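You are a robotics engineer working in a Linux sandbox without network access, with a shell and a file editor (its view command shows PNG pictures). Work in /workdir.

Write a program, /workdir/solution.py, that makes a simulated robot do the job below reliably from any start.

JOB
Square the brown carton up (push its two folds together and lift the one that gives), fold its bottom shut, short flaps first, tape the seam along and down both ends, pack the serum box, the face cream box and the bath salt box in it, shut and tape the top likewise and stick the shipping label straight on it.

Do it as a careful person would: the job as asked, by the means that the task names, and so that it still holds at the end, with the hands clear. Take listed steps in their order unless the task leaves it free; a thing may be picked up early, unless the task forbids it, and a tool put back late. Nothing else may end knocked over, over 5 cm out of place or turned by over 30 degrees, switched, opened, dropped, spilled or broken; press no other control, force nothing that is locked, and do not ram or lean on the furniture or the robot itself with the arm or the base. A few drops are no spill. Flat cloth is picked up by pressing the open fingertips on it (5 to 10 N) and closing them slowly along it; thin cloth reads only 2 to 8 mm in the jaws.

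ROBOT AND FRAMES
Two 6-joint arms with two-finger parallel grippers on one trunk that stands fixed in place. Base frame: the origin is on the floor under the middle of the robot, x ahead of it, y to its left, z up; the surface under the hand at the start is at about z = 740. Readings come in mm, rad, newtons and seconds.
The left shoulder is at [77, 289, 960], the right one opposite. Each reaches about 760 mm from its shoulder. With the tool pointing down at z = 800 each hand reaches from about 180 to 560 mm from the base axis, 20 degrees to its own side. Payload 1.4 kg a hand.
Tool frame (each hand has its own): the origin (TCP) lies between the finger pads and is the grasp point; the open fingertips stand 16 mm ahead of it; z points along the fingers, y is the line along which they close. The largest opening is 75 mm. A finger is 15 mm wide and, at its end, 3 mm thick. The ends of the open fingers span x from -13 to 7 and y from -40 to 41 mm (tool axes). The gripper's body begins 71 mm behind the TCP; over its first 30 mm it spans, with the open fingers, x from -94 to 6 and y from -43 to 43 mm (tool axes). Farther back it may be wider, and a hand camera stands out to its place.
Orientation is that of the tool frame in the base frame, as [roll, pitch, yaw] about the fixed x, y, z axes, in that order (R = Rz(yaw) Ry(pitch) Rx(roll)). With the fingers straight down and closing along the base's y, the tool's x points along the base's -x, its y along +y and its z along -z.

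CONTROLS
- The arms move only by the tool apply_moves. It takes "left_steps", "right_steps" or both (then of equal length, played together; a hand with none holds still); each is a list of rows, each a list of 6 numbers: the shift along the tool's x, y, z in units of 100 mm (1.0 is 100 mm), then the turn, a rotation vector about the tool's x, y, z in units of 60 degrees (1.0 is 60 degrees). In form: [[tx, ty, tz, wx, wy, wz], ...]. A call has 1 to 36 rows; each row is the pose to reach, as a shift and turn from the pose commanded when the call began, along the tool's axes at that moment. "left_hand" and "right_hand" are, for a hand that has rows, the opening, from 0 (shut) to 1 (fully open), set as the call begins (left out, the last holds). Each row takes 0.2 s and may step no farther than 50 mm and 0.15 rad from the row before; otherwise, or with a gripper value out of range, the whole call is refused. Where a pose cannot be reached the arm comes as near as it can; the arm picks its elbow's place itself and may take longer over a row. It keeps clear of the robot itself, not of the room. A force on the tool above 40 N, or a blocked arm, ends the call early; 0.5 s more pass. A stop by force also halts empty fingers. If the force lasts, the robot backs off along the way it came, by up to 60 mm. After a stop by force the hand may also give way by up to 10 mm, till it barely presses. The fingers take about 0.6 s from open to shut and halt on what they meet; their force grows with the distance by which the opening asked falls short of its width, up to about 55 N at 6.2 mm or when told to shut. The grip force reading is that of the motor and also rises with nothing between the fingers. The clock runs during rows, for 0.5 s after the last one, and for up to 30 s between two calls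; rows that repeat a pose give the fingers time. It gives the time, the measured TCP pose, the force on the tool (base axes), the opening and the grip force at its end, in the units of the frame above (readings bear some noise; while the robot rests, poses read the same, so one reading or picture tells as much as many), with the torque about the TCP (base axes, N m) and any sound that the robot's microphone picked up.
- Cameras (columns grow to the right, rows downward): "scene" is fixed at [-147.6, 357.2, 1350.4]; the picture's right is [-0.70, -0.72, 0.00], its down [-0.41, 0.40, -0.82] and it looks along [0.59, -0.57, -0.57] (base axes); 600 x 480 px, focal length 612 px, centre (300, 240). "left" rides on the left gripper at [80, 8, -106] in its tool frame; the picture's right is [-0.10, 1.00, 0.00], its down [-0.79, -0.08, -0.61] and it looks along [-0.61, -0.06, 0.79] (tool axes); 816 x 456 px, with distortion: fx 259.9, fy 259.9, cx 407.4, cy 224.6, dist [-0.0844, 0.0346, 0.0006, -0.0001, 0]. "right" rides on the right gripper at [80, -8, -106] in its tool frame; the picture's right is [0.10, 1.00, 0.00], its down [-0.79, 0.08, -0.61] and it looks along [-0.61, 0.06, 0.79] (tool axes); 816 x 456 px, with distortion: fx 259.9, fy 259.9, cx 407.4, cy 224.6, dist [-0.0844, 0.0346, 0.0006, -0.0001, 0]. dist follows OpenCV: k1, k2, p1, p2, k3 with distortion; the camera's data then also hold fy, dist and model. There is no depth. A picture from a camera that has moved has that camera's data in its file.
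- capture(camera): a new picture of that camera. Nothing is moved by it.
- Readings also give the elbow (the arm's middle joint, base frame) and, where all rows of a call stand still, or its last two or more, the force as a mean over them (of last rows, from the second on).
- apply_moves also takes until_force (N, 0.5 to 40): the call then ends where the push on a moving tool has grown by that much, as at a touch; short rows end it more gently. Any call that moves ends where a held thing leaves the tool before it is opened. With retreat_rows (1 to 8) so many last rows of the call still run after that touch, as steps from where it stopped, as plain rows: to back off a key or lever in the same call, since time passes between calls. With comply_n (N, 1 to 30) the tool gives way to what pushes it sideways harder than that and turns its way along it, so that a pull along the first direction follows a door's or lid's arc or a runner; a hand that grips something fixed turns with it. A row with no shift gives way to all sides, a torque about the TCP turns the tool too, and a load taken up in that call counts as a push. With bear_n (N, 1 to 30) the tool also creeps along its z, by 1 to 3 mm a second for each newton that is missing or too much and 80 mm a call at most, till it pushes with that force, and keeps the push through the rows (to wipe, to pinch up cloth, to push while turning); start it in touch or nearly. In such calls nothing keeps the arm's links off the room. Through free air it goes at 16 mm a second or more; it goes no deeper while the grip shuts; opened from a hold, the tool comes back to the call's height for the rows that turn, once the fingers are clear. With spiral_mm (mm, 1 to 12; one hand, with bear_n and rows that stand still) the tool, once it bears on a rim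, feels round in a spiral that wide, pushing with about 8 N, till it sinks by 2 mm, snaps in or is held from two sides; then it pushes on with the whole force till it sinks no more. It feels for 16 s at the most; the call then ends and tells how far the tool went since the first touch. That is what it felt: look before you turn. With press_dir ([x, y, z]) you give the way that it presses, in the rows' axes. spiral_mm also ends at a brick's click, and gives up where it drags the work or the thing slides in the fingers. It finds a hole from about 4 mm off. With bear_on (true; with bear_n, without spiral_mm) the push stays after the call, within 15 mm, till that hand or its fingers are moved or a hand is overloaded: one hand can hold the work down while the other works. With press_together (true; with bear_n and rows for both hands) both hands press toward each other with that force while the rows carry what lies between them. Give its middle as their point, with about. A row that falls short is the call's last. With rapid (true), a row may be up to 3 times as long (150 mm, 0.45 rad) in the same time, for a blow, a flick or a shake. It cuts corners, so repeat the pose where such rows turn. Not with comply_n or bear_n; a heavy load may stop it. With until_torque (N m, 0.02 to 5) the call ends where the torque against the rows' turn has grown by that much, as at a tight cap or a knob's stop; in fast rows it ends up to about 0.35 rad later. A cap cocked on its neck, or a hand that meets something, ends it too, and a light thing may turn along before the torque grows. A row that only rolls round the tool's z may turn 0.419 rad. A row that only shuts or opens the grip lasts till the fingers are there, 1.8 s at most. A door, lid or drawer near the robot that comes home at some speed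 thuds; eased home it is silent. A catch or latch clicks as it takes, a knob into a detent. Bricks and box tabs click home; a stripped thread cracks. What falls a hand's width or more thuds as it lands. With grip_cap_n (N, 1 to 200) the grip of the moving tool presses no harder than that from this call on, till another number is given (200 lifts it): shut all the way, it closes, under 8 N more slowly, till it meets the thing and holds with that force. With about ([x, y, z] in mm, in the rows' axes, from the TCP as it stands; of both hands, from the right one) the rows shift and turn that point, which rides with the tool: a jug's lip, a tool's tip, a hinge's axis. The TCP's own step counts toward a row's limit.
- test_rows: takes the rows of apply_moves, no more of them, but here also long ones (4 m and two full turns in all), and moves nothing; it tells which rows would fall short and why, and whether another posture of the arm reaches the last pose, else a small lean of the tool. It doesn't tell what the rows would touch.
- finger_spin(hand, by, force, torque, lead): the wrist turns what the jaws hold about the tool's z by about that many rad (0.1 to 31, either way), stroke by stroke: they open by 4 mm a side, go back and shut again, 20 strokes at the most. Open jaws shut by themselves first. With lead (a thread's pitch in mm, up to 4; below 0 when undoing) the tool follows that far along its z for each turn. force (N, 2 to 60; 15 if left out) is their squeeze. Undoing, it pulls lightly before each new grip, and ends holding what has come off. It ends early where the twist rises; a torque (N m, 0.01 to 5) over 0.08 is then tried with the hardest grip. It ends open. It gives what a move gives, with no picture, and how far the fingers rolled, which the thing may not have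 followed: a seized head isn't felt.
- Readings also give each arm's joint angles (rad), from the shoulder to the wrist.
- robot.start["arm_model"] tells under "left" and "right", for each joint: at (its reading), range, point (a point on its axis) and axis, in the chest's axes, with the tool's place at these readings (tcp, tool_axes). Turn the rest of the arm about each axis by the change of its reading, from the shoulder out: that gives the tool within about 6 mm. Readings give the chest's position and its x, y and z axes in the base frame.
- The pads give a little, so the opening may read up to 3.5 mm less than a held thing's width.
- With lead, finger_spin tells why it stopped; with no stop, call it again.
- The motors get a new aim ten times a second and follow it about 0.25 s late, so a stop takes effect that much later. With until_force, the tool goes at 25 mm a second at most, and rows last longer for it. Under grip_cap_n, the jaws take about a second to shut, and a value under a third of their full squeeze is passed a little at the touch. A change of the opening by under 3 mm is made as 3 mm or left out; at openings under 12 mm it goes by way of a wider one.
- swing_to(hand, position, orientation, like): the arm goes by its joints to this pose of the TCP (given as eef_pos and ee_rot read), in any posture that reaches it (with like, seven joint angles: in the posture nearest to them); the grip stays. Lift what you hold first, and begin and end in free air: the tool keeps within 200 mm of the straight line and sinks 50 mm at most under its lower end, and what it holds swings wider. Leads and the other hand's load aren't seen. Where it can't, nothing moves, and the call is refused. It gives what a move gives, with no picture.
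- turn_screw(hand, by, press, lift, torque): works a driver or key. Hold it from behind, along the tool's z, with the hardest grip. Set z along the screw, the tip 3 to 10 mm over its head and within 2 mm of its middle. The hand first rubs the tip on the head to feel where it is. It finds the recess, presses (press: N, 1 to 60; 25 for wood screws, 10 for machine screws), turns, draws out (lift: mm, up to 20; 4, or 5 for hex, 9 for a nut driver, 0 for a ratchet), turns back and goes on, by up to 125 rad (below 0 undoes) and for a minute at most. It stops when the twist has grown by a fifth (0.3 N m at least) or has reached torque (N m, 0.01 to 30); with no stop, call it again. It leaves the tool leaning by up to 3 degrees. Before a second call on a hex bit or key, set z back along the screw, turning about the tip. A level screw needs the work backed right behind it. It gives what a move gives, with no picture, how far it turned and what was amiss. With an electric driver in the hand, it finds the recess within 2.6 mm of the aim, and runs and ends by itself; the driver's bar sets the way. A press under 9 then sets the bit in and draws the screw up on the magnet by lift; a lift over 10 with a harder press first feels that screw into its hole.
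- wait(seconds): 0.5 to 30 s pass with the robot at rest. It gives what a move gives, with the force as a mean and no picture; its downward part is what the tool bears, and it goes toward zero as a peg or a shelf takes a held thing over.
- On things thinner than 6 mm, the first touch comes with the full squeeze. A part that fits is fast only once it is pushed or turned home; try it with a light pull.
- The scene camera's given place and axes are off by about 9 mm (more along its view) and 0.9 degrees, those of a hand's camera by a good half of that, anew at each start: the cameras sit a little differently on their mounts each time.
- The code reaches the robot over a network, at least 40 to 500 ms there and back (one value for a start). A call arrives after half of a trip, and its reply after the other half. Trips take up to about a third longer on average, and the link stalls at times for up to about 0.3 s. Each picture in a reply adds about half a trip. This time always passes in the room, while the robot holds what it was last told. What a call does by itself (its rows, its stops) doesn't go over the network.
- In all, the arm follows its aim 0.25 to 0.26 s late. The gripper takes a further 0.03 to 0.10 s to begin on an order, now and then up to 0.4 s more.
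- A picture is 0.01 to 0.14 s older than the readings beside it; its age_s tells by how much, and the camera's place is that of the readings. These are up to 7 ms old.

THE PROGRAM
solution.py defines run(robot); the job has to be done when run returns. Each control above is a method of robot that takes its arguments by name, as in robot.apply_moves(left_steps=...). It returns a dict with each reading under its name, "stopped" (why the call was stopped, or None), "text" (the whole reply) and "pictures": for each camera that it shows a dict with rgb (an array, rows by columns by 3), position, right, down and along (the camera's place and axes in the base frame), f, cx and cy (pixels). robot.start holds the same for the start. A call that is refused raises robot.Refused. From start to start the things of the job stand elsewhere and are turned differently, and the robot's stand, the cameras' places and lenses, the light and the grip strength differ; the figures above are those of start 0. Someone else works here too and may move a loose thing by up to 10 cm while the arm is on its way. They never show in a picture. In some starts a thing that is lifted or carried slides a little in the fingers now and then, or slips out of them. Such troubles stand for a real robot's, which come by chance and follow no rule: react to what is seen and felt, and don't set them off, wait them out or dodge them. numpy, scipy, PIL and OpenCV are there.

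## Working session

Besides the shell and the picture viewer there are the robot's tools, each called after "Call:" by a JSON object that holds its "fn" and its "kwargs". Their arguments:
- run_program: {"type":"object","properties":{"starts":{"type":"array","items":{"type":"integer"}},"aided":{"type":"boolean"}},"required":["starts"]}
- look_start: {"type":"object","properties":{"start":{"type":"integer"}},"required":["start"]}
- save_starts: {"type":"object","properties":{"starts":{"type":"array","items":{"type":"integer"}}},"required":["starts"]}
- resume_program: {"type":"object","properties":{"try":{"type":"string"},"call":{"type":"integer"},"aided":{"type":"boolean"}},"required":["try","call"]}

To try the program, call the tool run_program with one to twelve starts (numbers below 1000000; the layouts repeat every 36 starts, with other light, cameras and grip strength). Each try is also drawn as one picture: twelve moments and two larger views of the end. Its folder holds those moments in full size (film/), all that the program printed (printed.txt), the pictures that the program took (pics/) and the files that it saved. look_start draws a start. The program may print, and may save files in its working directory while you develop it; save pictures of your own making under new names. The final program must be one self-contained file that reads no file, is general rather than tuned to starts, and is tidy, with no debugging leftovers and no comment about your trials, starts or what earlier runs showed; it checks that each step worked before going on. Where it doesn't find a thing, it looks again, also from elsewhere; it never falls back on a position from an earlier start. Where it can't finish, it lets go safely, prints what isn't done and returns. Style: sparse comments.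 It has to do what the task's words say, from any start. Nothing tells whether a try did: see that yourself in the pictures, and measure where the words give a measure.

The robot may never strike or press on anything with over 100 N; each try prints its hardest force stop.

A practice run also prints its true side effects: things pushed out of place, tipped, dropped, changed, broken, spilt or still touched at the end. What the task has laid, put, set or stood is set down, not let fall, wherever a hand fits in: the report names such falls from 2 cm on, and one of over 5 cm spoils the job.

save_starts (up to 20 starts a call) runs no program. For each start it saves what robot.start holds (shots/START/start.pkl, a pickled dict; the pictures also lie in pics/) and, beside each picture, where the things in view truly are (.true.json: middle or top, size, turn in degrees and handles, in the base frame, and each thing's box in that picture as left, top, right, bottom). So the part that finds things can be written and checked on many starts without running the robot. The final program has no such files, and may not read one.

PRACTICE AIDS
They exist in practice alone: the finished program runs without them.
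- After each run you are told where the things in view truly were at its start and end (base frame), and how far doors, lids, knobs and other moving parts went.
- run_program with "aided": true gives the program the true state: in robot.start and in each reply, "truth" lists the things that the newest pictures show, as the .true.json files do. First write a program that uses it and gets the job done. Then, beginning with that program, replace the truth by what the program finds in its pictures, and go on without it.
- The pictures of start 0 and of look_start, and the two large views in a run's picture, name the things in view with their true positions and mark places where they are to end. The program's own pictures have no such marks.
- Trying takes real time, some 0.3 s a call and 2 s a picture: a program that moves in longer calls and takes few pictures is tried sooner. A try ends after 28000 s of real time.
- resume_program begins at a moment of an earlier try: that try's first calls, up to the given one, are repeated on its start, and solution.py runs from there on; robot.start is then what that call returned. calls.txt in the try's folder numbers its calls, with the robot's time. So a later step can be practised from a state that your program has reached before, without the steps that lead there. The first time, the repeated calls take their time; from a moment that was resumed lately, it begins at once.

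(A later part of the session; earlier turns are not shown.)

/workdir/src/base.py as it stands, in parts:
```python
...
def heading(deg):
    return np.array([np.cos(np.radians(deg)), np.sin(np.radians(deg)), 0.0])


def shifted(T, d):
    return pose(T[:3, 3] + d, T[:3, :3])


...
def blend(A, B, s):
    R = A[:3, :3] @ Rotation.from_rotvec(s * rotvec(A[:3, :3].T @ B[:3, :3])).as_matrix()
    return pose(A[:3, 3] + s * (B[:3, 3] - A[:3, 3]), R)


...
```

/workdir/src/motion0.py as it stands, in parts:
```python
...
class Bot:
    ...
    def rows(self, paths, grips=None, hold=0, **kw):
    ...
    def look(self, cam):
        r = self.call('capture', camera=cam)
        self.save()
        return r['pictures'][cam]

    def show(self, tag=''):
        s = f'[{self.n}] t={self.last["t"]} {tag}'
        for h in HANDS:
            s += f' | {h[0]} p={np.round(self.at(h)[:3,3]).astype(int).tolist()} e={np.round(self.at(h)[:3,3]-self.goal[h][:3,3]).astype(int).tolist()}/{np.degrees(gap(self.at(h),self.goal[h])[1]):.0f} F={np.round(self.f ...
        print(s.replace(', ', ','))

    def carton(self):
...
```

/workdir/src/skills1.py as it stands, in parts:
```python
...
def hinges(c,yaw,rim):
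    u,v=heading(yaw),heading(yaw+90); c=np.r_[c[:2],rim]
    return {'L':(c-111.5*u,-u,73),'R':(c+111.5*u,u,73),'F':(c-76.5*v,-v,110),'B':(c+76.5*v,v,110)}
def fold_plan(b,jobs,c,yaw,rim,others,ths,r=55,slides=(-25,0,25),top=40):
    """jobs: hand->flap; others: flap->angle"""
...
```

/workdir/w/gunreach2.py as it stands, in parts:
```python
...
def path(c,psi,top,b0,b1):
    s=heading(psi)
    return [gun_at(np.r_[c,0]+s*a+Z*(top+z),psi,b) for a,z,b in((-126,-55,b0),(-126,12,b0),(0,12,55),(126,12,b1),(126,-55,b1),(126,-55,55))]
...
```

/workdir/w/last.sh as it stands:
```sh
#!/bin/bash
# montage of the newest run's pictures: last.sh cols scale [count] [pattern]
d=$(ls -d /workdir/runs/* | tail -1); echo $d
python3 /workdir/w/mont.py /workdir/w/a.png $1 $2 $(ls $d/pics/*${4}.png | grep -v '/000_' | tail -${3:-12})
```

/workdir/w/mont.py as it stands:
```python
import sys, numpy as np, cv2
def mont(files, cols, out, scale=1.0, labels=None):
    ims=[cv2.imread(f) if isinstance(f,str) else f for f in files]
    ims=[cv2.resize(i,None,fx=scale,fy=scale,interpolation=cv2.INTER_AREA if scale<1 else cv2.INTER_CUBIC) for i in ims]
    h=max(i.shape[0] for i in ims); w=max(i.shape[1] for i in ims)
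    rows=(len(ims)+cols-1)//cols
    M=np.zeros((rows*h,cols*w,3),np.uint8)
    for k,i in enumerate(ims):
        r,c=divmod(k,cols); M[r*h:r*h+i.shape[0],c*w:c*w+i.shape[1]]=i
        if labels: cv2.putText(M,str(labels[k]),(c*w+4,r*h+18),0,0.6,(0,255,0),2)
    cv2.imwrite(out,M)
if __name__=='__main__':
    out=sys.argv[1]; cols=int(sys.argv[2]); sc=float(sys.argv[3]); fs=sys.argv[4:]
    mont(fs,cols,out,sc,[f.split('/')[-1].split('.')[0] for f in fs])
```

View /workdir/w/a.png

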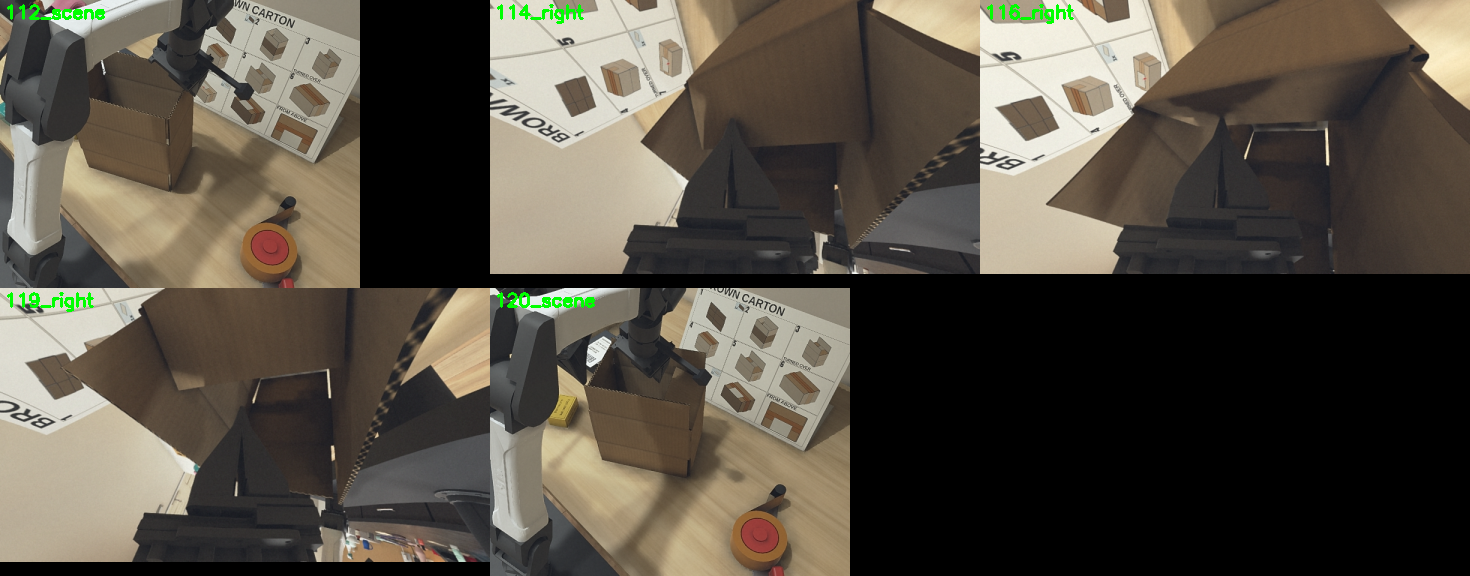

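```bash
cd /workdir
python3 - <<'E'
import re
s=open('/workdir/src/skills1.py').read()
s+='''
def moment(th,half): return half/110*0.7*(0.45*np.radians(th)+0.06*min(1,th/15))*1000
def fold_pair(b,jobs,first,c,yaw,rim,others,top=120,r=58,slides=(-15,0,15),hold=5,back2=False,look=True):
    ths=[0,20,40,60,80,100,top]
    P=fold_plan(b,jobs,c,yaw,rim,others,ths,r,slides)
    second=[h for h in HANDS if h!=first][0]
    Hs=hinges(c,yaw,rim); half=Hs[jobs[first]][2]
    F=lambda h,i:-P[h][i][1]*moment(ths[i],half)/r
    back=lambda h,out=0: shifted(P[h][0][0],-(r+8)*Z+out*P[h][0][1])
    flat=lambda f: f*np.array([1,1,0])
    b.go(joint=True,grips={h:0 for h in HANDS},**{h:shifted(P[h][0][0],40*P[h][0][1]+30*Z) for h in HANDS})
    b.go(**{first:shifted(P[first][0][0],10*P[first][0][1]),second:[shifted(P[second][0][0],30*P[second][0][1]),back(second,15),back(second,3)]}); b.show('near')
    n=len(ths)
    def push(h,other,how):
        A=[];B=[]
        for i in range(n):
            A.append((P[h][i][0],F(h,i))); B.append(how(i))
        for T,W in A[:0]: pass
        pa=[];pb=[];la=(b.goal[h],b.load[h][:3]);lb=(b.goal[other],b.load[other][:3])
        for a_,b_ in zip(A,B):
            for s in (.5,1):
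                pa.append((blend(la[0],a_[0],s),np.r_[la[1]+(a_[1]-la[1])*s,0,0,0])); pb.append((blend(lb[0],b_[0],s),np.r_[lb[1]+(b_[1]-lb[1])*s,0,0,0]))
            la,lb=a_,b_
        b.rows({h:pa,other:pb},hold=hold)
    push(first,second,lambda i:(back(second),-flat(F(first,i))*(ths[i]<90))); b.show('first')
    if look: b.look(first); b.carton()
    g={second:[back(second,15),shifted(P[second][0][0],10*P[second][0][1])]}
    if back2: g[first]=[P[first][i][0] for i in (5,4,3,2)]+[shifted(P[first][0][0],25*P[first][0][1]),back(first,15),back(first,3)]
    b.go(**g)
    push(second,first,(lambda i:(back(first),-flat(F(second,i))*(ths[i]<90))) if back2 else (lambda i:(P[first][-1][0],F(first,n-1)))); b.show('second')
    if look: b.look(second); b.carton()
    b.go(mm=25,**{h:[P[h][i][0] for i in (5,4,3)]+[shifted(P[h][2][0],20*Z)] for h in HANDS if not(back2 and h==first)}); b.show('off')
    b.look(second); b.carton()
def where(b):
    t=b.truth['brown carton inside']; return np.array(t['top'][:2],float),t['yaw']
'''
open('/workdir/src/skills1.py','w').write(s)
import pickle
print(pickle.load(open('/workdir/runs/036_start19/log84.pkl','rb'))['r']['truth'][:4])
E
cat > solution.py <<'E'
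import sys; sys.path.insert(0,'/workdir/src')
from skills1 import *
def run(robot):
    b=Bot(robot,'/workdir/runs/035_start19/state74.pkl')
    b.go(right=shifted(b.at('right'),np.array([0,-90,20.])),grips={'right':0})
    fold_pair(b,{'left':'L','right':'R'},'right',(419,-138),-65,916,{'F':0,'B':0}); b.look('scene'); b.carton()
E
```

```text
[{'name': 'brown carton', 'centre': [391.0, -217.0, 866.0], 'size': [220.0, 101.0, 4.0], 'yaw': -60.0, 'tilt': 90, 'foot_top_z': [816.0, 917.0]}, {'name': 'serum box', 'centre': [257.0, 189.0, 759.0], 'size': [110.0, 38.0, 38.0], 'yaw': 96.0, 'tilt': 0, 'foot_top_z': [740.0, 778.0]}, {'name': 'brown carton inside', 'top': [458.0, -178.0, 911.0], 'size': [208.0, 138.0], 'yaw': -60.0}, {'name': 'face cream box', 'centre': [382.0, 232.0, 760.0], 'size': [56.0, 56.0, 41.0], 'yaw': -85.0, 'tilt': 0, 'foot_top_z': [740.0, 781.0]}]
```

Call:
{"fn": "resume_program", "kwargs": {"try": "035_start19", "call": 74, "aided": true}}

```text
start 19: the program ran to its end; ended at 160 s after 11 calls; force stops 0; side effects: none; picture: runs/037_start19/film.png
truly, at the start (base frame, mm): brown carton middle [385.0, -148.0, 742.0], turned -75.0 degrees; serum box middle [257.0, 189.0, 759.0], turned 96.0 degrees; brown carton inside top [342.0, -159.0, 818.0], turned -75.0 degrees; face cream box middle [382.0, 232.0, 760.0], turned -85.0 degrees; bath salt box middle [360.0, 64.0, 756.0], turned 33.0 degrees; shipping label middle [539.0, 130.0, 815.0], turned -88.0 degrees; brown carton left bottom flap middle [294.0, -136.0, 748.0], turned to 0.0 degrees (shut 90.0, open 0.0); brown carton front bottom flap middle [299.0, -171.0, 742.0], turned to 0.0 degrees (shut 90.0, open 0.0); brown carton left wall middle [375.0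, -114.0, 748.0], turned to 2.0 degrees (shut 90.0, open 0.0); brown carton left top flap middle [457.0, -91.0, 748.0], turned to 0.0 degrees (shut 90.0, open 0.0); brown carton back bottom flap middle [339.0, -316.0, 751.0], turned to 0.0 degrees (shut 90.0, open 0.0); brown carton front top flap middle [470.0, -124.0, 742.0], turned to 0.0 degrees (shut 90.0, open 0.0); brown carton back wall middle [424.0, -292.0, 751.0], turned to 178.0 degrees (shut 90.0, open 0.0); brown carton right bottom flap middle [352.0, -348.0, 744.0], turned to -0.0 degrees (shut 90.0, open 0.0); brown carton back top flap middle [510.0, -269.0, 751.0], turned to 0.0 degrees (shut 90.0, open 0.0); red tape gun middle [435.0, -466.0, 769.0], turned 4.0 degrees
truly, at the end (base frame, mm): brown carton middle [372.0, -238.0, 866.0], turned -70.0 degrees; serum box middle [257.0, 189.0, 759.0], turned 96.0 degrees; brown carton inside top [444.0, -211.0, 911.0], turned -70.0 degrees; bath salt box middle [360.0, 64.0, 756.0], turned 33.0 degrees; shipping label middle [539.0, 130.0, 815.0], turned -88.0 degrees; brown carton left bottom flap middle [406.0, -110.0, 951.0], turned to 1.5 degrees (shut 90.0, open 0.0); brown carton back bottom flap middle [517.0, -190.0, 955.0], turned to 1.9 degrees (shut 90.0, open 0.0); brown carton front bottom flap middle [372.0, -238.0, 955.0], turned to 1.2 degrees (shut 90.0, open 0.0); brown carton right bottom flap middle [472.0, -283.0, 921.0], turned to 78.8 degrees (shut 90.0, open 0.0); brown carton left wall middle [406.0, -109.0, 866.0], turned to 87.7 degrees (shut 90.0, open 0.0); brown carton back wall middle [518.0, -190.0, 866.0], turned to 92.3 degrees (shut 90.0, open 0.0); brown carton right wall middle [484.0, -319.0, 866.0], turned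 to 87.7 degrees (shut 90.0, open 0.0); brown carton left top flap middle [406.0, -110.0, 782.0], turned to 1.3 degrees (shut 90.0, open 0.0); brown carton back top flap middle [517.0, -190.0, 778.0], turned to 0.3 degrees (shut 90.0, open 0.0); brown carton front top flap middle [373.0, -237.0, 778.0], turned to 1.5 degrees (shut 90.0, open 0.0); brown carton right top flap middle [483.0, -319.0, 782.0], turned to -0.0 degrees (shut 90.0, open 0.0)
truly, parts that move: brown carton left bottom flap turns from 90 (shut) to 0 (open) degrees: 0 at the start, 0 to 1.5 on the way, 1.5 at the end; brown carton front bottom flap turns from 90 (shut) to 0 (open) degrees: 0 at the start, 0 to 1.2 on the way, 1.2 at the end; brown carton left wall turns from 90 (shut) to 0 (open) degrees: 2 at the start, 2 to 89.9 on the way, 87.7 at the end; brown carton left top flap turns from 90 (shut) to 0 (open) degrees: 0 at the start, 0 to 1.3 on the way, 1.3 at the end; brown carton back bottom flap turns from 90 (shut) to 0 (open) degrees: 0 at the start, 0 to 2.1 on the way, 1.9 at the end; brown carton front top flap turns from 90 (shut) to 0 (open) degrees: 0 at the start, 0 to 2.2 on the way, 1.5 at the end; brown carton back wall turns from 90 (shut) to 0 (open) degrees: 178 at the start, 90.1 to 178 on the way, 92.3 at the end; brown carton right bottom flap turns from 90 (shut) to 0 (open) degrees: -0 at the start, -0 to 126.5 on the way, 78.8 at the end
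fold {'left': 'L', 'right': 'R'} [3.  1.5 1.8 1.8 7.2] [1.  1.2 0.8 3.1 9.1] gap 28.0
   left z0 [ 0.51 -0.69 -0.51] z1 [ 0.4  -0.43 -0.81] x1 [-0.45  0.68 -0.58] p [375. -15. 983.] [402. -73. 907.]
   right z0 [ 0.2   0.54 -0.82] z1 [ 0.35  0.2  -0.91] x1 [-0.82 -0.41 -0.41] p [ 466. -252.  988.] [ 439. -194.  907.]
[77] t=144.7 near | l p=[372,-11,914] e=[-2,1,-3]/1 F=[-2,4,0] W=[0,0,0] o=0.0 | r p=[470,-261,987] e=[0,0,-1]/0 F=[5,-2,2] W=[0,0,0] o=0.0
[78] t=149.4 first | l p=[376,-14,915] e=[0,1,-2]/1 F=[-1,2,0] W=[-1,0,1] o=0.0 | r p=[439,-209,899] e=[0,-15,-7]/3 F=[0,0,5] W=[0,-1,-4] o=0.0
     carton [345.0, -172.0, 866.0] yaw -66.0 tilt 90 bbf=2 btf=0 bw=92 fbf=1 ftf=2 lbf=-0 ltf=1 lw=88 rbf=126 rtf=-0 rw=88 
[81] t=156.0 second | l p=[372,-28,862] e=[-31,45,-45]/14 F=[-3,4,-1] W=[0,0,-1] o=0.0 | r p=[432,-215,891] e=[-7,-21,-15]/5 F=[-1,0,1] W=[-1,0,-1] o=0.0
     carton [369.0, -232.0, 866.0] yaw -70.0 tilt 90 bbf=2 btf=0 bw=92 fbf=1 ftf=2 lbf=1 ltf=1 lw=88 rbf=79 rtf=-0 rw=88 
[83] t=158.9 off | l p=[394,-57,995] e=[1,-3,2]/0 F=[3,-4,2] W=[0,0,0] o=0.0 | r p=[449,-215,998] e=[1,0,0]/0 F=[-6,2,-2] W=[0,0,0] o=0.0
     carton [372.0, -238.0, 866.0] yaw -70.0 tilt 90 bbf=2 btf=0 bw=92 fbf=1 ftf=2 lbf=2 ltf=1 lw=88 rbf=79 rtf=-0 rw=88 
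     carton [372.0, -238.0, 866.0] yaw -70.0 tilt 90 bbf=2 btf=0 bw=92 fbf=1 ftf=2 lbf=2 ltf=1 lw=88 rbf=79 rtf=-0 rw=88
```

```bash
cd /workdir; bash w/last.sh 2 0.8
```

```text
/workdir/runs/037_start19
```

View /workdir/w/a.png

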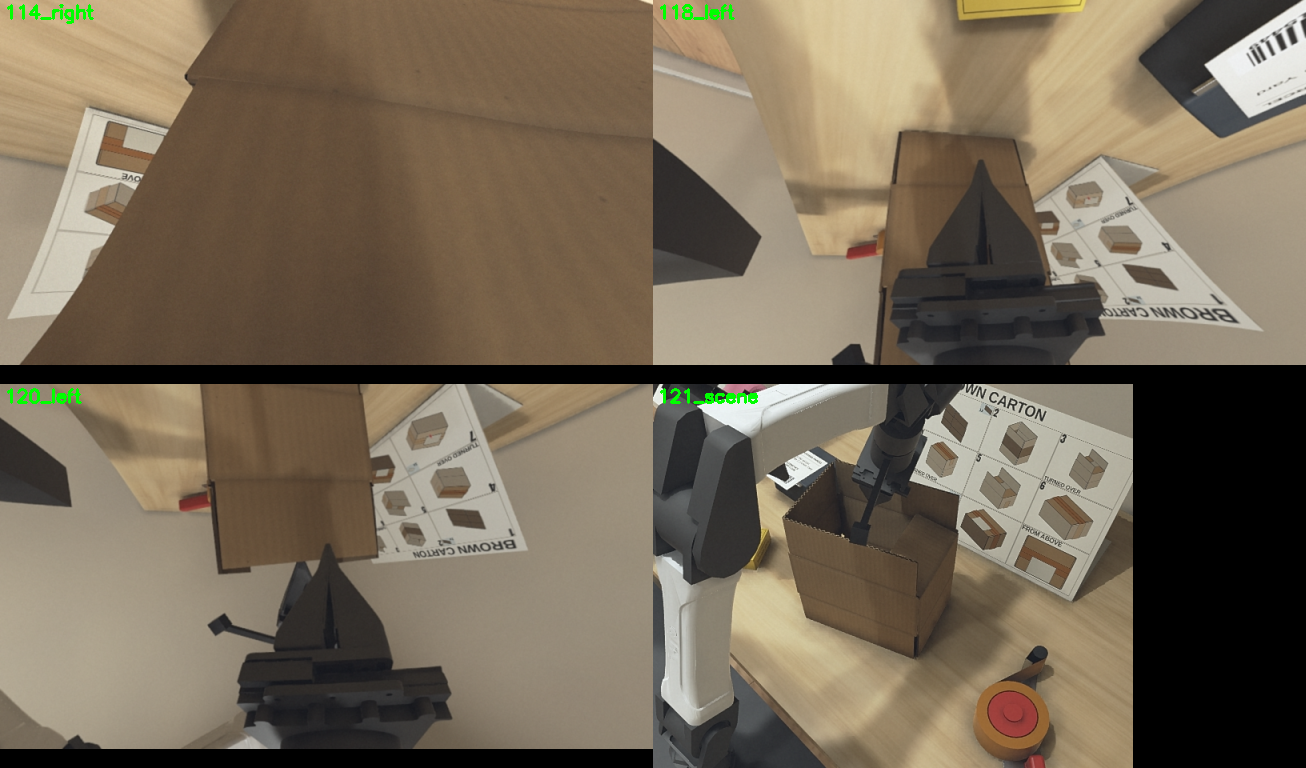

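```bash
cd /workdir; sed -i 's|return half/110\*0.7\*|return half/110*0.5*|' src/skills1.py
cat > solution.py <<'E'
import sys; sys.path.insert(0,'/workdir/src')
from skills1 import *
def run(robot):
    b=Bot(robot,'/workdir/runs/035_start19/state74.pkl')
    b.go(right=shifted(b.at('right'),np.array([0,-90,20.])),grips={'right':0})
    fold_pair(b,{'left':'L','right':'R'},'right',(419,-138),-65,916,{'F':0,'B':0},back2=True,hold=8,top=125); b.look('scene'); b.carton()
    c,yaw=where(b)
    b.go(left=shifted(b.aim('left'),-60*heading(yaw)+15*Z),right=[shifted(b.aim('right'),40*heading(yaw)),shifted(b.aim('right'),40*heading(yaw)+80*Z)])
    fold_pair(b,{'left':'B','right':'F'},'left',c,yaw,917,{'L':80,'R':80},back2=True,hold=8,top=115,slides={'left':(-60,-30,0,30,60),'right':(-60,-30,0,30,60)}); b.look('scene'); b.carton()
E
```

```text
(no output)
```

Call:
{"fn": "resume_program", "kwargs": {"try": "035_start19", "call": 74, "aided": true}}

```text
start 19: the program crashed; ended at 161 s after 11 calls; force stops 0; side effects: carton right bottom is still touched; picture: runs/038_start19/film.png
truly, at the start (base frame, mm): brown carton middle [385.0, -148.0, 742.0], turned -75.0 degrees; serum box middle [257.0, 189.0, 759.0], turned 96.0 degrees; brown carton inside top [342.0, -159.0, 818.0], turned -75.0 degrees; face cream box middle [382.0, 232.0, 760.0], turned -85.0 degrees; bath salt box middle [360.0, 64.0, 756.0], turned 33.0 degrees; shipping label middle [539.0, 130.0, 815.0], turned -88.0 degrees; brown carton left bottom flap middle [294.0, -136.0, 748.0], turned to 0.0 degrees (shut 90.0, open 0.0); brown carton front bottom flap middle [299.0, -171.0, 742.0], turned to 0.0 degrees (shut 90.0, open 0.0); brown carton left wall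 middle [375.0, -114.0, 748.0], turned to 2.0 degrees (shut 90.0, open 0.0); brown carton left top flap middle [457.0, -91.0, 748.0], turned to 0.0 degrees (shut 90.0, open 0.0); brown carton back bottom flap middle [339.0, -316.0, 751.0], turned to 0.0 degrees (shut 90.0, open 0.0); brown carton front top flap middle [470.0, -124.0, 742.0], turned to 0.0 degrees (shut 90.0, open 0.0); brown carton back wall middle [424.0, -292.0, 751.0], turned to 178.0 degrees (shut 90.0, open 0.0); brown carton right bottom flap middle [352.0, -348.0, 744.0], turned to -0.0 degrees (shut 90.0, open 0.0); brown carton back top flap middle [510.0, -269.0, 751.0], turned to 0.0 degrees (shut 90.0, open 0.0); red tape gun middle [435.0, -466.0, 769.0], turned 4.0 degrees
truly, at the end (base frame, mm): brown carton middle [370.0, -202.0, 880.0], turned -58.0 degrees; serum box middle [257.0, 189.0, 759.0], turned 96.0 degrees; face cream box middle [382.0, 232.0, 760.0], turned -85.0 degrees; bath salt box middle [360.0, 64.0, 756.0], turned 33.0 degrees; shipping label middle [539.0, 130.0, 815.0], turned -88.0 degrees; brown carton left bottom flap middle [381.0, -76.0, 980.0], turned to 1.3 degrees (shut 90.0, open 0.0); brown carton right bottom flap middle [476.0, -228.0, 924.0], turned to 77.6 degrees (shut 90.0, open 0.0); brown carton right wall middle [492.0, -252.0, 864.0], turned to 92.4 degrees (shut 90.0, open 0.0); brown carton left wall middle [374.0, -65.0, 896.0], turned to 92.4 degrees (shut 90.0, open 0.0); brown carton front bottom flap middle [377.0, -213.0, 968.0], turned to 0.3 degrees (shut 90.0, open 0.0); brown carton back bottom flap middle [502.0, -125.0, 968.0], turned to 1.5 degrees (shut 90.0, open 0.0); brown carton back wall middle [496.0, -115.0, 880.0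], turned to 87.6 degrees (shut 90.0, open 0.0); brown carton right top flap middle [485.0, -242.0, 780.0], turned to -0.1 degrees (shut 90.0, open 0.0); brown carton left top flap middle [367.0, -56.0, 812.0], turned to 1.3 degrees (shut 90.0, open 0.0); brown carton front top flap middle [363.0, -192.0, 792.0], turned to 0.3 degrees (shut 90.0, open 0.0); carton leaflet middle [768.0, -244.0, 873.0], turned -82.0 degrees
truly, parts that move: brown carton left bottom flap turns from 90 (shut) to 0 (open) degrees: 0 at the start, 0 to 4.2 on the way, 1.3 at the end; brown carton front bottom flap turns from 90 (shut) to 0 (open) degrees: 0 at the start, 0 to 1.2 on the way, 0.3 at the end; brown carton left wall turns from 90 (shut) to 0 (open) degrees: 2 at the start, 2 to 92.4 on the way, 92.4 at the end; brown carton left top flap turns from 90 (shut) to 0 (open) degrees: 0 at the start, 0 to 1.3 on the way, 1.3 at the end; brown carton back bottom flap turns from 90 (shut) to 0 (open) degrees: 0 at the start, 0 to 2.1 on the way, 1.5 at the end; brown carton front top flap turns from 90 (shut) to 0 (open) degrees: 0 at the start, 0 to 1.8 on the way, 0.3 at the end; brown carton back wall turns from 90 (shut) to 0 (open) degrees: 178 at the start, 87.6 to 178 on the way, 87.6 at the end; brown carton right bottom flap turns from 90 (shut) to 0 (open) degrees: -0 at the start, -0 to 121.1 on the way, 77.6 at the end
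fold {'left': 'L', 'right': 'R'} [2.1 1.1 0.8 1.5 6.8] [ 1.2  1.7  1.   2.6 11.3] gap 31.0
   left z0 [ 0.5  -0.52 -0.69] z1 [ 0.35 -0.2  -0.91] x1 [-0.81 -0.55 -0.19] p [349. -30. 985.] [375. -85. 901.]
   right z0 [ 0.2   0.35 -0.91] z1 [ 0.2   0.35 -0.91] x1 [ 0.11 -0.94 -0.34] p [ 480. -245.  989.] [ 455. -191.  903.]
[77] t=142.9 near | l p=[346,-25,916] e=[-2,2,-3]/1 F=[-2,4,1] W=[0,0,0] o=0.0 | r p=[484,-254,989] e=[0,0,0]/0 F=[4,-1,2] W=[0,0,0] o=0.0
[78] t=148.2 first | l p=[349,-28,916] e=[-1,2,-3]/1 F=[-1,2,0] W=[0,0,1] o=0.0 | r p=[454,-205,895] e=[-1,-14,-9]/3 F=[0,1,3] W=[0,-1,-2] o=0.0
     carton [361.0, -190.0, 866.0] yaw -66.0 tilt 90 bbf=2 btf=0 bw=91 fbf=1 lbf=-0 ltf=1 lw=89 rbf=121 rtf=-0 rw=89 
[81] t=156.8 second | l p=[362,-63,893] e=[-12,22,-8]/6 F=[-4,4,5] W=[0,-1,-6] o=0.0 | r p=[494,-252,933] e=[14,-7,10]/4 F=[4,-1,2] W=[-2,2,-2] o=0.0
     carton [375.0, -206.0, 866.0] yaw -59.0 tilt 90 bbf=2 bw=88 fbf=0 ftf=0 lbf=4 ltf=1 lw=92 rbf=72 rtf=-0 rw=92 
[83] t=159.6 off | l p=[367,-67,997] e=[1,0,1]/0 F=[3,-4,2] W=[0,0,0] o=0.0 | r p=[490,-247,932] e=[10,-3,9]/3 F=[3,-1,2] W=[-1,1,-2] o=0.0
     carton [370.0, -202.0, 880.0] yaw -58.0 tilt 90 bbf=2 bw=88 fbf=0 ftf=0 lbf=1 ltf=1 lw=92 rbf=78 rtf=-0 rw=92 
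     carton [370.0, -202.0, 880.0] yaw -58.0 tilt 90 bbf=2 btf=1 bw=88 fbf=0 ftf=0 lbf=1 ltf=1 lw=92 rbf=78 rtf=-0 rw=92 
Traceback (most recent call last):
  File "solution.py", line 7, in run
    c,yaw=where(b)
          ~~~~~^^^
  File "/workdir/src/skills1.py", line 88, in where
    t=b.truth['brown carton inside']; return np.array(t['top'][:2],float),t['yaw']
      ~~~~~~~^^^^^^^^^^^^^^^^^^^^^^^
KeyError: 'brown carton inside'
```

```bash
cd /workdir; bash w/last.sh 3 0.6
```

```text
/workdir/runs/038_start19
```

View /workdir/w/a.png

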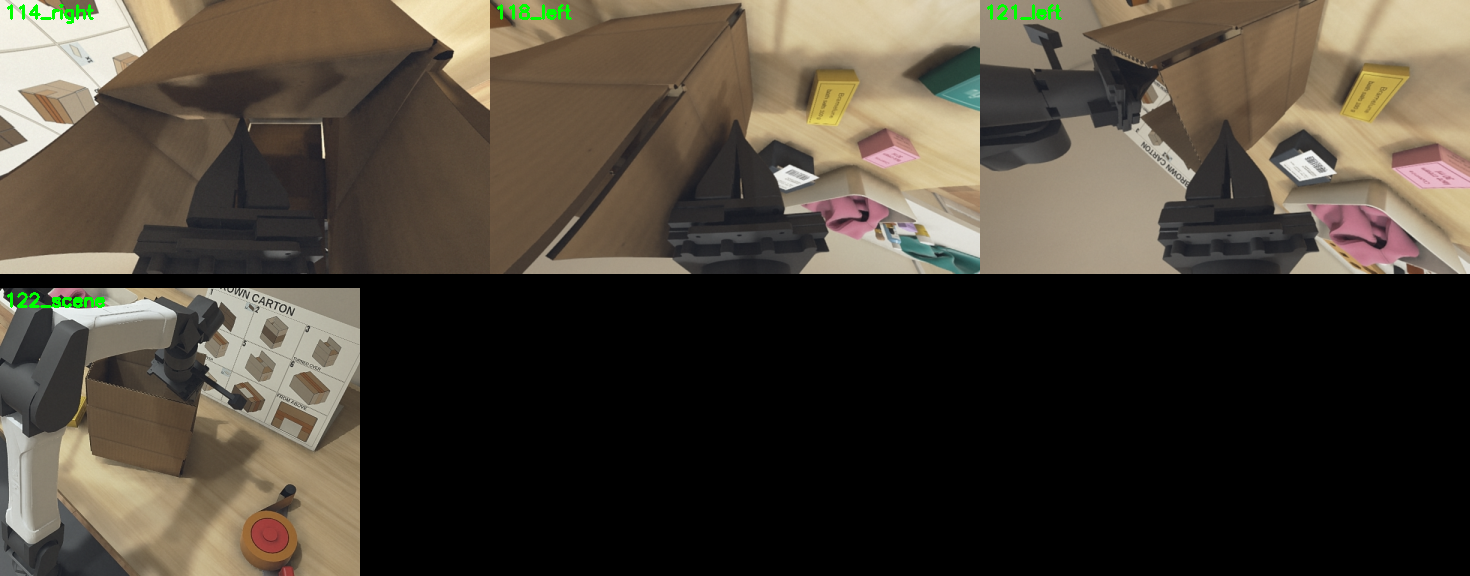

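```bash
cd /workdir; python3 - <<'E'
s=open('/workdir/src/skills1.py').read()
s=s.replace("shifted(P[first][0][0],25*P[first][0][1]),back(first,15),back(first,3)]","shifted(P[first][0][0],45*P[first][0][1]),back(first,45),back(first,3)]")
s=s.replace("g={second:[back(second,15),shifted(P[second][0][0],10*P[second][0][1])]}","g={second:[back(second,15),shifted(P[second][0][0],10*P[second][0][1])]}")
s=s.replace("return half/110*0.5*(0.45*np.radians(th)+0.06*min(1,th/15))*1000","return half/110*0.5*(0.45*np.radians(min(th,70))+0.06*min(1,th/15))*1000")
s=s.replace("t=b.truth['brown carton inside']; return np.array(t['top'][:2],float),t['yaw']","""t=b.truth['brown carton']; v=heading(t['yaw']+90)
    if 'brown carton inside' in b.truth: return np.array(b.truth['brown carton inside']['top'][:2],float),t['yaw']
    return (np.array(t['centre'])+76.5*v)[:2],t['yaw']""")
open('/workdir/src/skills1.py','w').write(s)
E
sed -i 's/hold=8,top=125/hold=8,top=118,r=52/; s/hold=8,top=115/hold=8,top=112,r=56/' solution.py
```

```text
(no output)
```

Call:
{"fn": "resume_program", "kwargs": {"try": "035_start19", "call": 74, "aided": true}}

```text
start 19: the program ran to its end; ended at 195 s after 22 calls; force stops 0; side effects: carton back is still touched; carton front bottom is still touched; picture: runs/039_start19/film.png
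truly, at the start (base frame, mm): brown carton middle [385.0, -148.0, 742.0], turned -75.0 degrees; serum box middle [257.0, 189.0, 759.0], turned 96.0 degrees; brown carton inside top [342.0, -159.0, 818.0], turned -75.0 degrees; face cream box middle [382.0, 232.0, 760.0], turned -85.0 degrees; bath salt box middle [360.0, 64.0, 756.0], turned 33.0 degrees; shipping label middle [539.0, 130.0, 815.0], turned -88.0 degrees; brown carton left bottom flap middle [294.0, -136.0, 748.0], turned to 0.0 degrees (shut 90.0, open 0.0); brown carton front bottom flap middle [299.0, -171.0, 742.0], turned to 0.0 degrees (shut 90.0, open 0.0); brown carton left wall middle [375.0, -114.0, 748.0], turned to 2.0 degrees (shut 90.0, open 0.0); brown carton left top flap middle [457.0, -91.0, 748.0], turned to 0.0 degrees (shut 90.0, open 0.0); brown carton back bottom flap middle [339.0, -316.0, 751.0], turned to 0.0 degrees (shut 90.0, open 0.0); brown carton front top flap middle [470.0, -124.0, 742.0], turned to 0.0 degrees (shut 90.0, open 0.0); brown carton back wall middle [424.0, -292.0, 751.0], turned to 178.0 degrees (shut 90.0, open 0.0); brown carton right bottom flap middle [352.0, -348.0, 744.0], turned to -0.0 degrees (shut 90.0, open 0.0); brown carton back top flap middle [510.0, -269.0, 751.0], turned to 0.0 degrees (shut 90.0, open 0.0); red tape gun middle [435.0, -466.0, 769.0], turned 4.0 degrees
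truly, at the end (base frame, mm): brown carton middle [358.0, -159.0, 866.0], turned -65.0 degrees; serum box middle [257.0, 189.0, 759.0], turned 96.0 degrees; face cream box middle [382.0, 232.0, 760.0], turned -85.0 degrees; bath salt box middle [360.0, 64.0, 756.0], turned 33.0 degrees; brown carton back wall middle [500.0, -100.0, 866.0], turned to 92.1 degrees (shut 90.0, open 0.0); brown carton front bottom flap middle [362.0, -158.0, 955.0], turned to 5.2 degrees (shut 90.0, open 0.0); brown carton back bottom flap middle [499.0, -101.0, 955.0], turned to 1.6 degrees (shut 90.0, open 0.0); brown carton right bottom flap middle [463.0, -200.0, 931.0], turned to 62.8 degrees (shut 90.0, open 0.0); brown carton back top flap middle [498.0, -101.0, 778.0], turned to 3.8 degrees (shut 90.0, open 0.0); brown carton right wall middle [476.0, -231.0, 866.0], turned to 87.9 degrees (shut 90.0, open 0.0); brown carton left bottom flap middle [383.0, -29.0, 951.0], turned to 1.1 degrees (shut 90.0, open 0.0); brown carton right top flap middle [476.0, -232.0, 782.0], turned to -0.0 degrees (shut 90.0, open 0.0); brown carton front top flap middle [358.0, -160.0, 778.0], turned to -1.4 degrees (shut 90.0, open 0.0); carton leaflet middle [768.0, -244.0, 873.0], turned -82.0 degrees; red tape gun middle [402.0, -561.0, 769.0], turned 45.0 degrees
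truly, parts that move: brown carton left bottom flap turns from 90 (shut) to 0 (open) degrees: 0 at the start, 0 to 11.1 on the way, 1.1 at the end; brown carton front bottom flap turns from 90 (shut) to 0 (open) degrees: 0 at the start, 0 to 15.4 on the way, 5.2 at the end; brown carton left wall turns from 90 (shut) to 0 (open) degrees: 2 at the start, 2 to 91.3 on the way, 87.9 at the end; brown carton left top flap turns from 90 (shut) to 0 (open) degrees: 0 at the start, 0 to 1.3 on the way, 1.3 at the end; brown carton back bottom flap turns from 90 (shut) to 0 (open) degrees: 0 at the start, -5 to 7 on the way, 1.6 at the end; brown carton front top flap turns from 90 (shut) to 0 (open) degrees: 0 at the start, -1.5 to 1.9 on the way, -1.4 at the end; brown carton back wall turns from 90 (shut) to 0 (open) degrees: 178 at the start, 88.7 to 178 on the way, 92.1 at the end; brown carton right bottom flap turns from 90 (shut) to 0 (open) degrees: -0 at the start, -0 to 112.5 on the way, 62.8 at the end
rst | l p=[355,-24,914] e=[0,0,-1]/0 F=[-1,2,0] W=[0,0,0] o=0.0 | r p=[460,-199,915] e=[4,-6,3]/2 F=[-1,1,6] W=[1,0,-4] o=0.0
     carton [350.0, -170.0, 867.0] yaw -64.0 tilt 90 bbf=2 btf=0 bw=90 fbf=1 lbf=-0 ltf=1 lw=90 rbf=112 rtf=-0 rw=90 
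[81] t=158.4 second | l p=[360,-61,918] e=[-19,16,8]/5 F=[-7,10,9] W=[3,-7,-11] o=0.0 | r p=[494,-267,924] e=[14,-22,1]/6 F=[6,-4,-1] W=[-3,5,1] o=0.0
     carton [356.0, -212.0, 866.0] yaw -55.0 tilt 90 bbf=0 btf=0 bw=93 fbf=1 ftf=1 lbf=11 ltf=1 lw=87 rbf=62 rtf=-0 rw=87 
[83] t=160.9 off | l p=[365,-53,980] e=[-6,4,-7]/3 F=[1,0,2] W=[1,-2,0] o=0.0 | r p=[488,-258,923] e=[9,-14,0]/4 F=[4,-3,0] W=[-2,3,1] o=0.0
     carton [349.0, -203.0, 868.0] yaw -54.0 tilt 90 bbf=0 btf=0 bw=93 fbf=1 ftf=1 lbf=8 ltf=1 lw=87 rbf=62 rtf=-0 rw=87 
     carton [349.0, -203.0, 868.0] yaw -54.0 tilt 90 bbf=0 btf=0 bw=93 fbf=1 ftf=1 lbf=8 ltf=1 lw=87 rbf=62 rtf=-0 rw=87 gun [402.0, -561.0, 769.0] yaw 45.0 tilt 0 
fold {'left': 'B', 'right': 'F'} [ 0.8  1.4  0.5  1.9 12. ] [2.4 0.6 0.7 0.9 3.6] gap 16.0
   left z0 [-0.11 -0.95 -0.3 ] z1 [ 0.21 -0.71 -0.67] x1 [ 0.39  0.69 -0.61] p [ 497. -121.  979.] [ 444. -160.  914.]
   right z0 [ 0.4   0.63 -0.67] z1 [ 0.4   0.63 -0.67] x1 [-0.9   0.16 -0.4 ] p [ 339. -218.  984.] [ 389. -182.  914.]
   ! out of reach left 7 -0.02 [ 0.47  1.11  0.41  0.78  0.46 -0.46]
[88] t=175.9 near | l p=[505,-119,973] e=[0,-4,-6]/0 F=[7,-3,1] W=[0,2,1] o=0.0 | r p=[337,-219,920] e=[0,1,0]/0 F=[-4,-1,1] W=[0,0,0] o=0.0
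[89] t=181.2 first | l p=[500,-130,972] e=[57,30,58]/13 F=[6,6,15] W=[2,-8,-13] o=0.0 | r p=[343,-222,920] e=[4,-4,0]/1 F=[-4,-3,2] W=[0,2,-1] o=0.0
     carton [354.0, -205.0, 866.0] yaw -55.0 tilt 90 bbf=7 btf=-0 bw=90 fbf=5 ftf=2 lbf=1 ltf=1 lw=90 rbf=63 rtf=-0 rw=90 gun [402.0, -561.0, 769.0] yaw 45.0 tilt 0 
[92] t=190.9 second | l p=[530,-103,912] e=[34,18,-3]/8 F=[5,3,-1] W=[-5,-2,1] o=0.0 | r p=[372,-188,910] e=[-17,-6,-4]/4 F=[-7,-6,13] W=[4,5,-10] o=0.0
     carton [379.0, -164.0, 866.0] yaw -57.0 tilt 91 bbf=-5 btf=13 bw=95 fbf=15 ftf=-2 lbf=1 ltf=1 lw=85 rbf=63 rtf=-0 rw=85 
[94] t=193.5 off | l p=[514,-114,913] e=[18,7,-2]/4 F=[2,0,-1] W=[-3,0,1] o=0.0 | r p=[363,-195,990] e=[-9,0,-3]/2 F=[-1,0,-3] W=[2,1,0] o=0.0
     carton [358.0, -159.0, 867.0] yaw -65.0 tilt 90 bbf=2 btf=4 bw=92 fbf=5 ftf=-1 lbf=1 ltf=1 lw=88 rbf=63 rtf=-0 rw=88 
     carton [358.0, -159.0, 866.0] yaw -65.0 tilt 90 bbf=2 btf=4 bw=92 fbf=5 ftf=-1 lbf=1 rbf=63 rtf=-0 rw=88 gun [402.0, -561.0, 769.0] yaw 45.0 tilt 0
```

```bash
cd /workdir; bash w/last.sh 3 0.6
```

```text
/workdir/runs/039_start19
```

View /workdir/w/a.png

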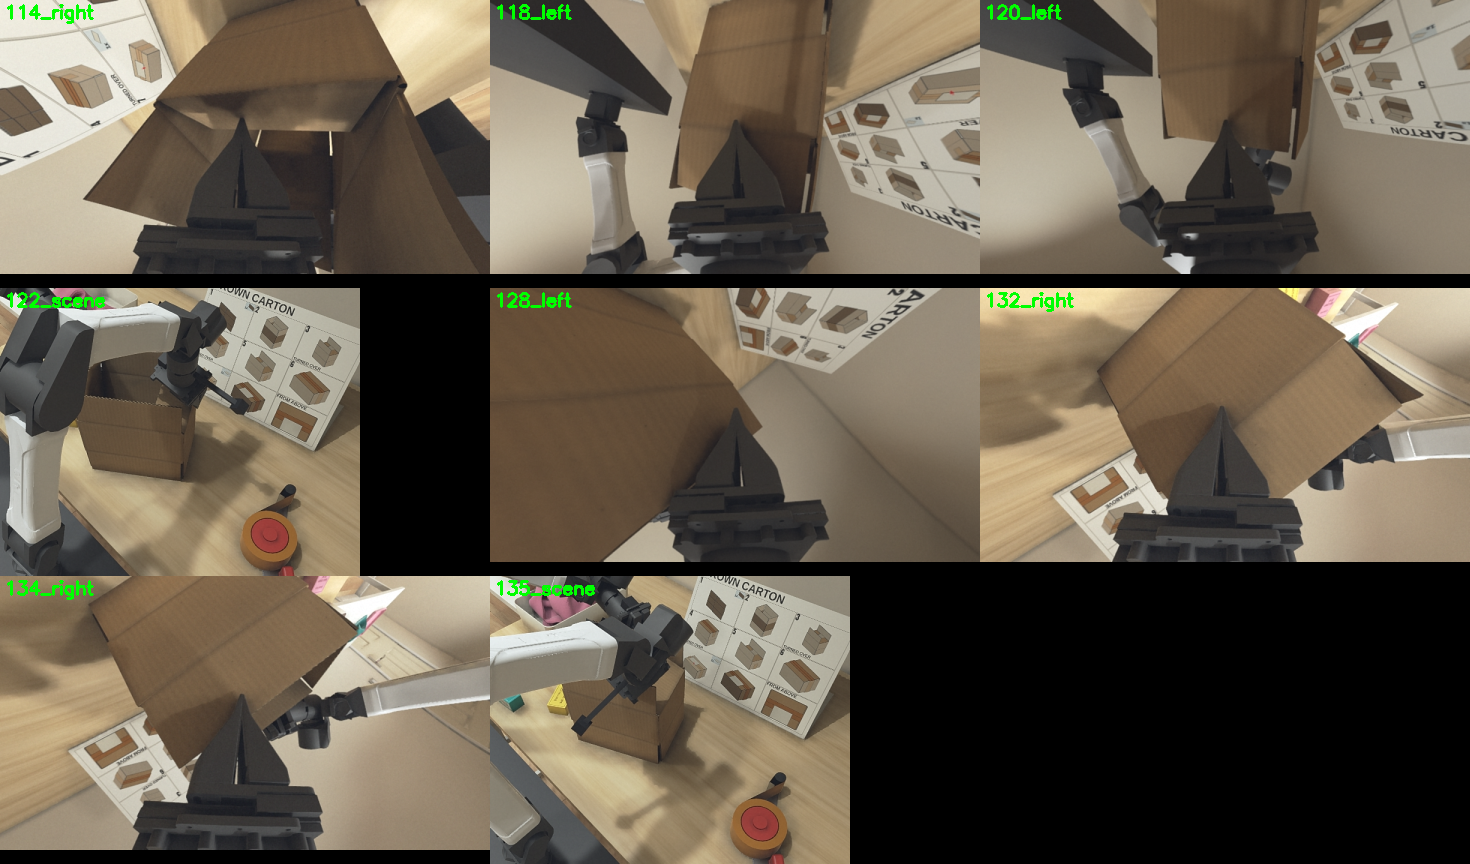

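```bash
cd /workdir; cat > solution.py <<'E'
import sys; sys.path.insert(0,'/workdir/src')
from skills1 import *
def run(robot):
    b=Bot(robot,'/workdir/runs/035_start19/state74.pkl')
    b.go(right=shifted(b.at('right'),np.array([0,-90,20.])),grips={'right':0})
    ths=[0,10,20,35,50,80,110]; r=58
    P=fold_plan(b,{'left':'L','right':'R'},(419,-138),-65,916,{'F':0,'B':0},ths,r,(0,))
    back=lambda h,out=0: shifted(P[h][0][0],-(r+8)*Z+out*P[h][0][1])
    b.go(joint=True,grips={h:0 for h in HANDS},**{h:shifted(P[h][0][0],40*P[h][0][1]+30*Z) for h in HANDS})
    b.go(left=shifted(P['left'][0][0],10*P['left'][0][1]),right=[shifted(P['right'][0][0],30*P['right'][0][1]),back('right',15),back('right',3)]); b.show('near'); b.look('left')
    for i in range(1,6):
        T,n=P['left'][i]; F=-n*moment(ths[i],73)/r
        b.go(n=3,left=(T,F),right=(back('right'),-F*[1,1,0])); b.show(str(ths[i])); b.look('scene' if i%2 else 'left'); b.carton()
E
```

```text
(no output)
```

Call:
{"fn": "resume_program", "kwargs": {"try": "035_start19", "call": 74, "aided": true}}

```text
start 19: the program ran to its end; ended at 154 s after 14 calls; force stops 0; side effects: carton right is still touched; carton left bottom is still touched; carton back bottom is still touched; picture: runs/040_start19/film.png
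truly, at the start (base frame, mm): brown carton middle [385.0, -148.0, 742.0], turned -75.0 degrees; serum box middle [257.0, 189.0, 759.0], turned 96.0 degrees; brown carton inside top [342.0, -159.0, 818.0], turned -75.0 degrees; face cream box middle [382.0, 232.0, 760.0], turned -85.0 degrees; bath salt box middle [360.0, 64.0, 756.0], turned 33.0 degrees; shipping label middle [539.0, 130.0, 815.0], turned -88.0 degrees; brown carton left bottom flap middle [294.0, -136.0, 748.0], turned to 0.0 degrees (shut 90.0, open 0.0); brown carton front bottom flap middle [299.0, -171.0, 742.0], turned to 0.0 degrees (shut 90.0, open 0.0); brown carton left wall middle [375.0, -114.0, 748.0], turned to 2.0 degrees (shut 90.0, open 0.0); brown carton left top flap middle [457.0, -91.0, 748.0], turned to 0.0 degrees (shut 90.0, open 0.0); brown carton back bottom flap middle [339.0, -316.0, 751.0], turned to 0.0 degrees (shut 90.0, open 0.0); brown carton front top flap middle [470.0, -124.0, 742.0], turned to 0.0 degrees (shut 90.0, open 0.0); brown carton back wall middle [424.0, -292.0, 751.0], turned to 178.0 degrees (shut 90.0, open 0.0); brown carton right bottom flap middle [352.0, -348.0, 744.0], turned to -0.0 degrees (shut 90.0, open 0.0); brown carton back top flap middle [510.0, -269.0, 751.0], turned to 0.0 degrees (shut 90.0, open 0.0); red tape gun middle [435.0, -466.0, 769.0], turned 4.0 degrees
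truly, at the end (base frame, mm): brown carton middle [318.0, -175.0, 866.0], turned -42.0 degrees; serum box middle [257.0, 189.0, 759.0], turned 96.0 degrees; brown carton inside top [369.0, -118.0, 911.0], turned -42.0 degrees; brown carton right bottom flap middle [475.0, -241.0, 951.0], turned to 0.8 degrees (shut 90.0, open 0.0); brown carton right wall middle [475.0, -241.0, 866.0], turned to 47.9 degrees (shut 90.0, open 0.0); brown carton left bottom flap middle [312.0, -93.0, 951.0], turned to 4.9 degrees (shut 90.0, open 0.0); brown carton left wall middle [312.0, -90.0, 866.0], turned to 47.9 degrees (shut 90.0, open 0.0); brown carton back bottom flap middle [468.0, -158.0, 955.0], turned to 1.9 degrees (shut 90.0, open 0.0); brown carton back wall middle [469.0, -157.0, 866.0], turned to 132.1 degrees (shut 90.0, open 0.0); brown carton front bottom flap middle [317.0, -175.0, 955.0], turned to -1.4 degrees (shut 90.0, open 0.0); brown carton right top flap middle [475.0, -241.0, 782.0], turned to -0.0 degrees (shut 90.0, open 0.0); brown carton left top flap middle [312.0, -91.0, 782.0], turned to 1.3 degrees (shut 90.0, open 0.0); brown carton back top flap middle [469.0, -157.0, 778.0], turned to -0.3 degrees (shut 90.0, open 0.0); brown carton front top flap middle [318.0, -174.0, 778.0], turned to 0.3 degrees (shut 90.0, open 0.0); carton leaflet middle [768.0, -244.0, 873.0], turned -82.0 degrees; red tape gun middle [402.0, -561.0, 769.0], turned 45.0 degrees
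truly, parts that move: brown carton left bottom flap turns from 90 (shut) to 0 (open) degrees: 0 at the start, 0 to 5.4 on the way, 4.9 at the end; brown carton front bottom flap turns from 90 (shut) to 0 (open) degrees: 0 at the start, -1.4 to 1.2 on the way, -1.4 at the end; brown carton left wall turns from 90 (shut) to 0 (open) degrees: 2 at the start, 2 to 89.9 on the way, 47.9 at the end; brown carton left top flap turns from 90 (shut) to 0 (open) degrees: 0 at the start, 0 to 1.3 on the way, 1.3 at the end; brown carton back bottom flap turns from 90 (shut) to 0 (open) degrees: 0 at the start, 0 to 2.1 on the way, 1.9 at the end; brown carton front top flap turns from 90 (shut) to 0 (open) degrees: 0 at the start, 0 to 1.8 on the way, 0.3 at the end; brown carton back wall turns from 90 (shut) to 0 (open) degrees: 178 at the start, 90.1 to 178 on the way, 132.1 at the end; brown carton right bottom flap turns from 90 (shut) to 0 (open) degrees: -0 at the start, -0 to 1.2 on the way, 0.8 at the end
fold {'left': 'L', 'right': 'R'} [2.8 2.  1.5 2.4 8. ] [1.1 1.1 0.9 3.8 9.1] gap 28.0
   left z0 [ 0.32 -0.78 -0.53] z1 [ 0.21 -0.55 -0.81] x1 [-0.39  0.71 -0.58] p [365. -20. 983.] [393. -80. 916.]
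   right z0 [ 0.21  0.51 -0.83] z1 [ 0.35  0.2  -0.91] x1 [-0.82 -0.41 -0.41] p [ 466. -251.  988.] [ 438. -191.  916.]
[77] t=143.8 near | l p=[360,-10,980] e=[0,1,-3]/0 F=[1,2,2] W=[-1,1,1] o=0.0 | r p=[468,-255,922] e=[1,-1,1]/0 F=[4,-2,1] W=[0,0,0] o=0.0
[79] t=145.9 10 | l p=[369,-28,979] e=[-1,2,-5]/1 F=[-5,6,-2] W=[0,0,1] o=0.0 | r p=[464,-252,920] e=[-1,-1,-2]/0 F=[4,-2,0] W=[0,1,0] o=0.0
     carton [349.0, -170.0, 866.0] yaw -66.0 tilt 90 bbf=2 btf=-0 bw=91 fbf=1 ftf=2 lbf=5 ltf=1 lw=89 rbf=1 rtf=-0 rw=89 
[81] t=147.9 20 | l p=[373,-39,977] e=[-1,1,-5]/1 F=[-4,5,-3] W=[0,-1,1] o=0.0 | r p=[466,-254,920] e=[0,-2,-1]/1 F=[5,-2,1] W=[-1,1,0] o=0.0
     carton [327.0, -184.0, 866.0] yaw -51.0 tilt 90 bbf=2 btf=-0 bw=108 fbf=1 ftf=1 lbf=5 ltf=1 lw=72 rbf=1 rtf=-0 rw=72 
[83] t=149.9 35 | l p=[379,-52,969] e=[-2,2,-7]/1 F=[-4,5,-3] W=[0,0,0] o=0.0 | r p=[465,-252,920] e=[-1,0,-1]/1 F=[0,-2,-1] W=[-1,2,1] o=0.0
     carton [316.0, -182.0, 866.0] yaw -45.0 tilt 90 bbf=2 btf=-0 bw=119 fbf=0 ftf=1 lbf=2 ltf=1 lw=61 rbf=1 rtf=-0 rw=61 
[85] t=151.9 50 | l p=[380,-60,954] e=[-5,5,-13]/3 F=[-6,6,-2] W=[1,-1,0] o=0.0 | r p=[465,-252,920] e=[-1,0,-1]/1 F=[2,-1,-1] W=[-1,2,1] o=0.0
     carton [315.0, -176.0, 866.0] yaw -45.0 tilt 90 bbf=2 btf=-0 bw=125 fbf=0 ftf=1 lbf=2 ltf=1 lw=55 rbf=1 rtf=-0 rw=55 
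[87] t=153.8 80 | l p=[383,-69,933] e=[-9,9,-11]/3 F=[-4,5,2] W=[1,-1,-3] o=0.0 | r p=[467,-253,920] e=[2,-2,-2]/1 F=[1,-1,0] W=[-1,1,1] o=0.0
     carton [318.0, -175.0, 866.0] yaw -42.0 tilt 90 bbf=2 btf=-0 bw=132 fbf=-1 ftf=0 lbf=5 ltf=1 lw=48 rbf=1 rtf=-0 rw=48
```

```bash
cd /workdir; bash w/last.sh 3 0.6
```

```text
/workdir/runs/040_start19
```

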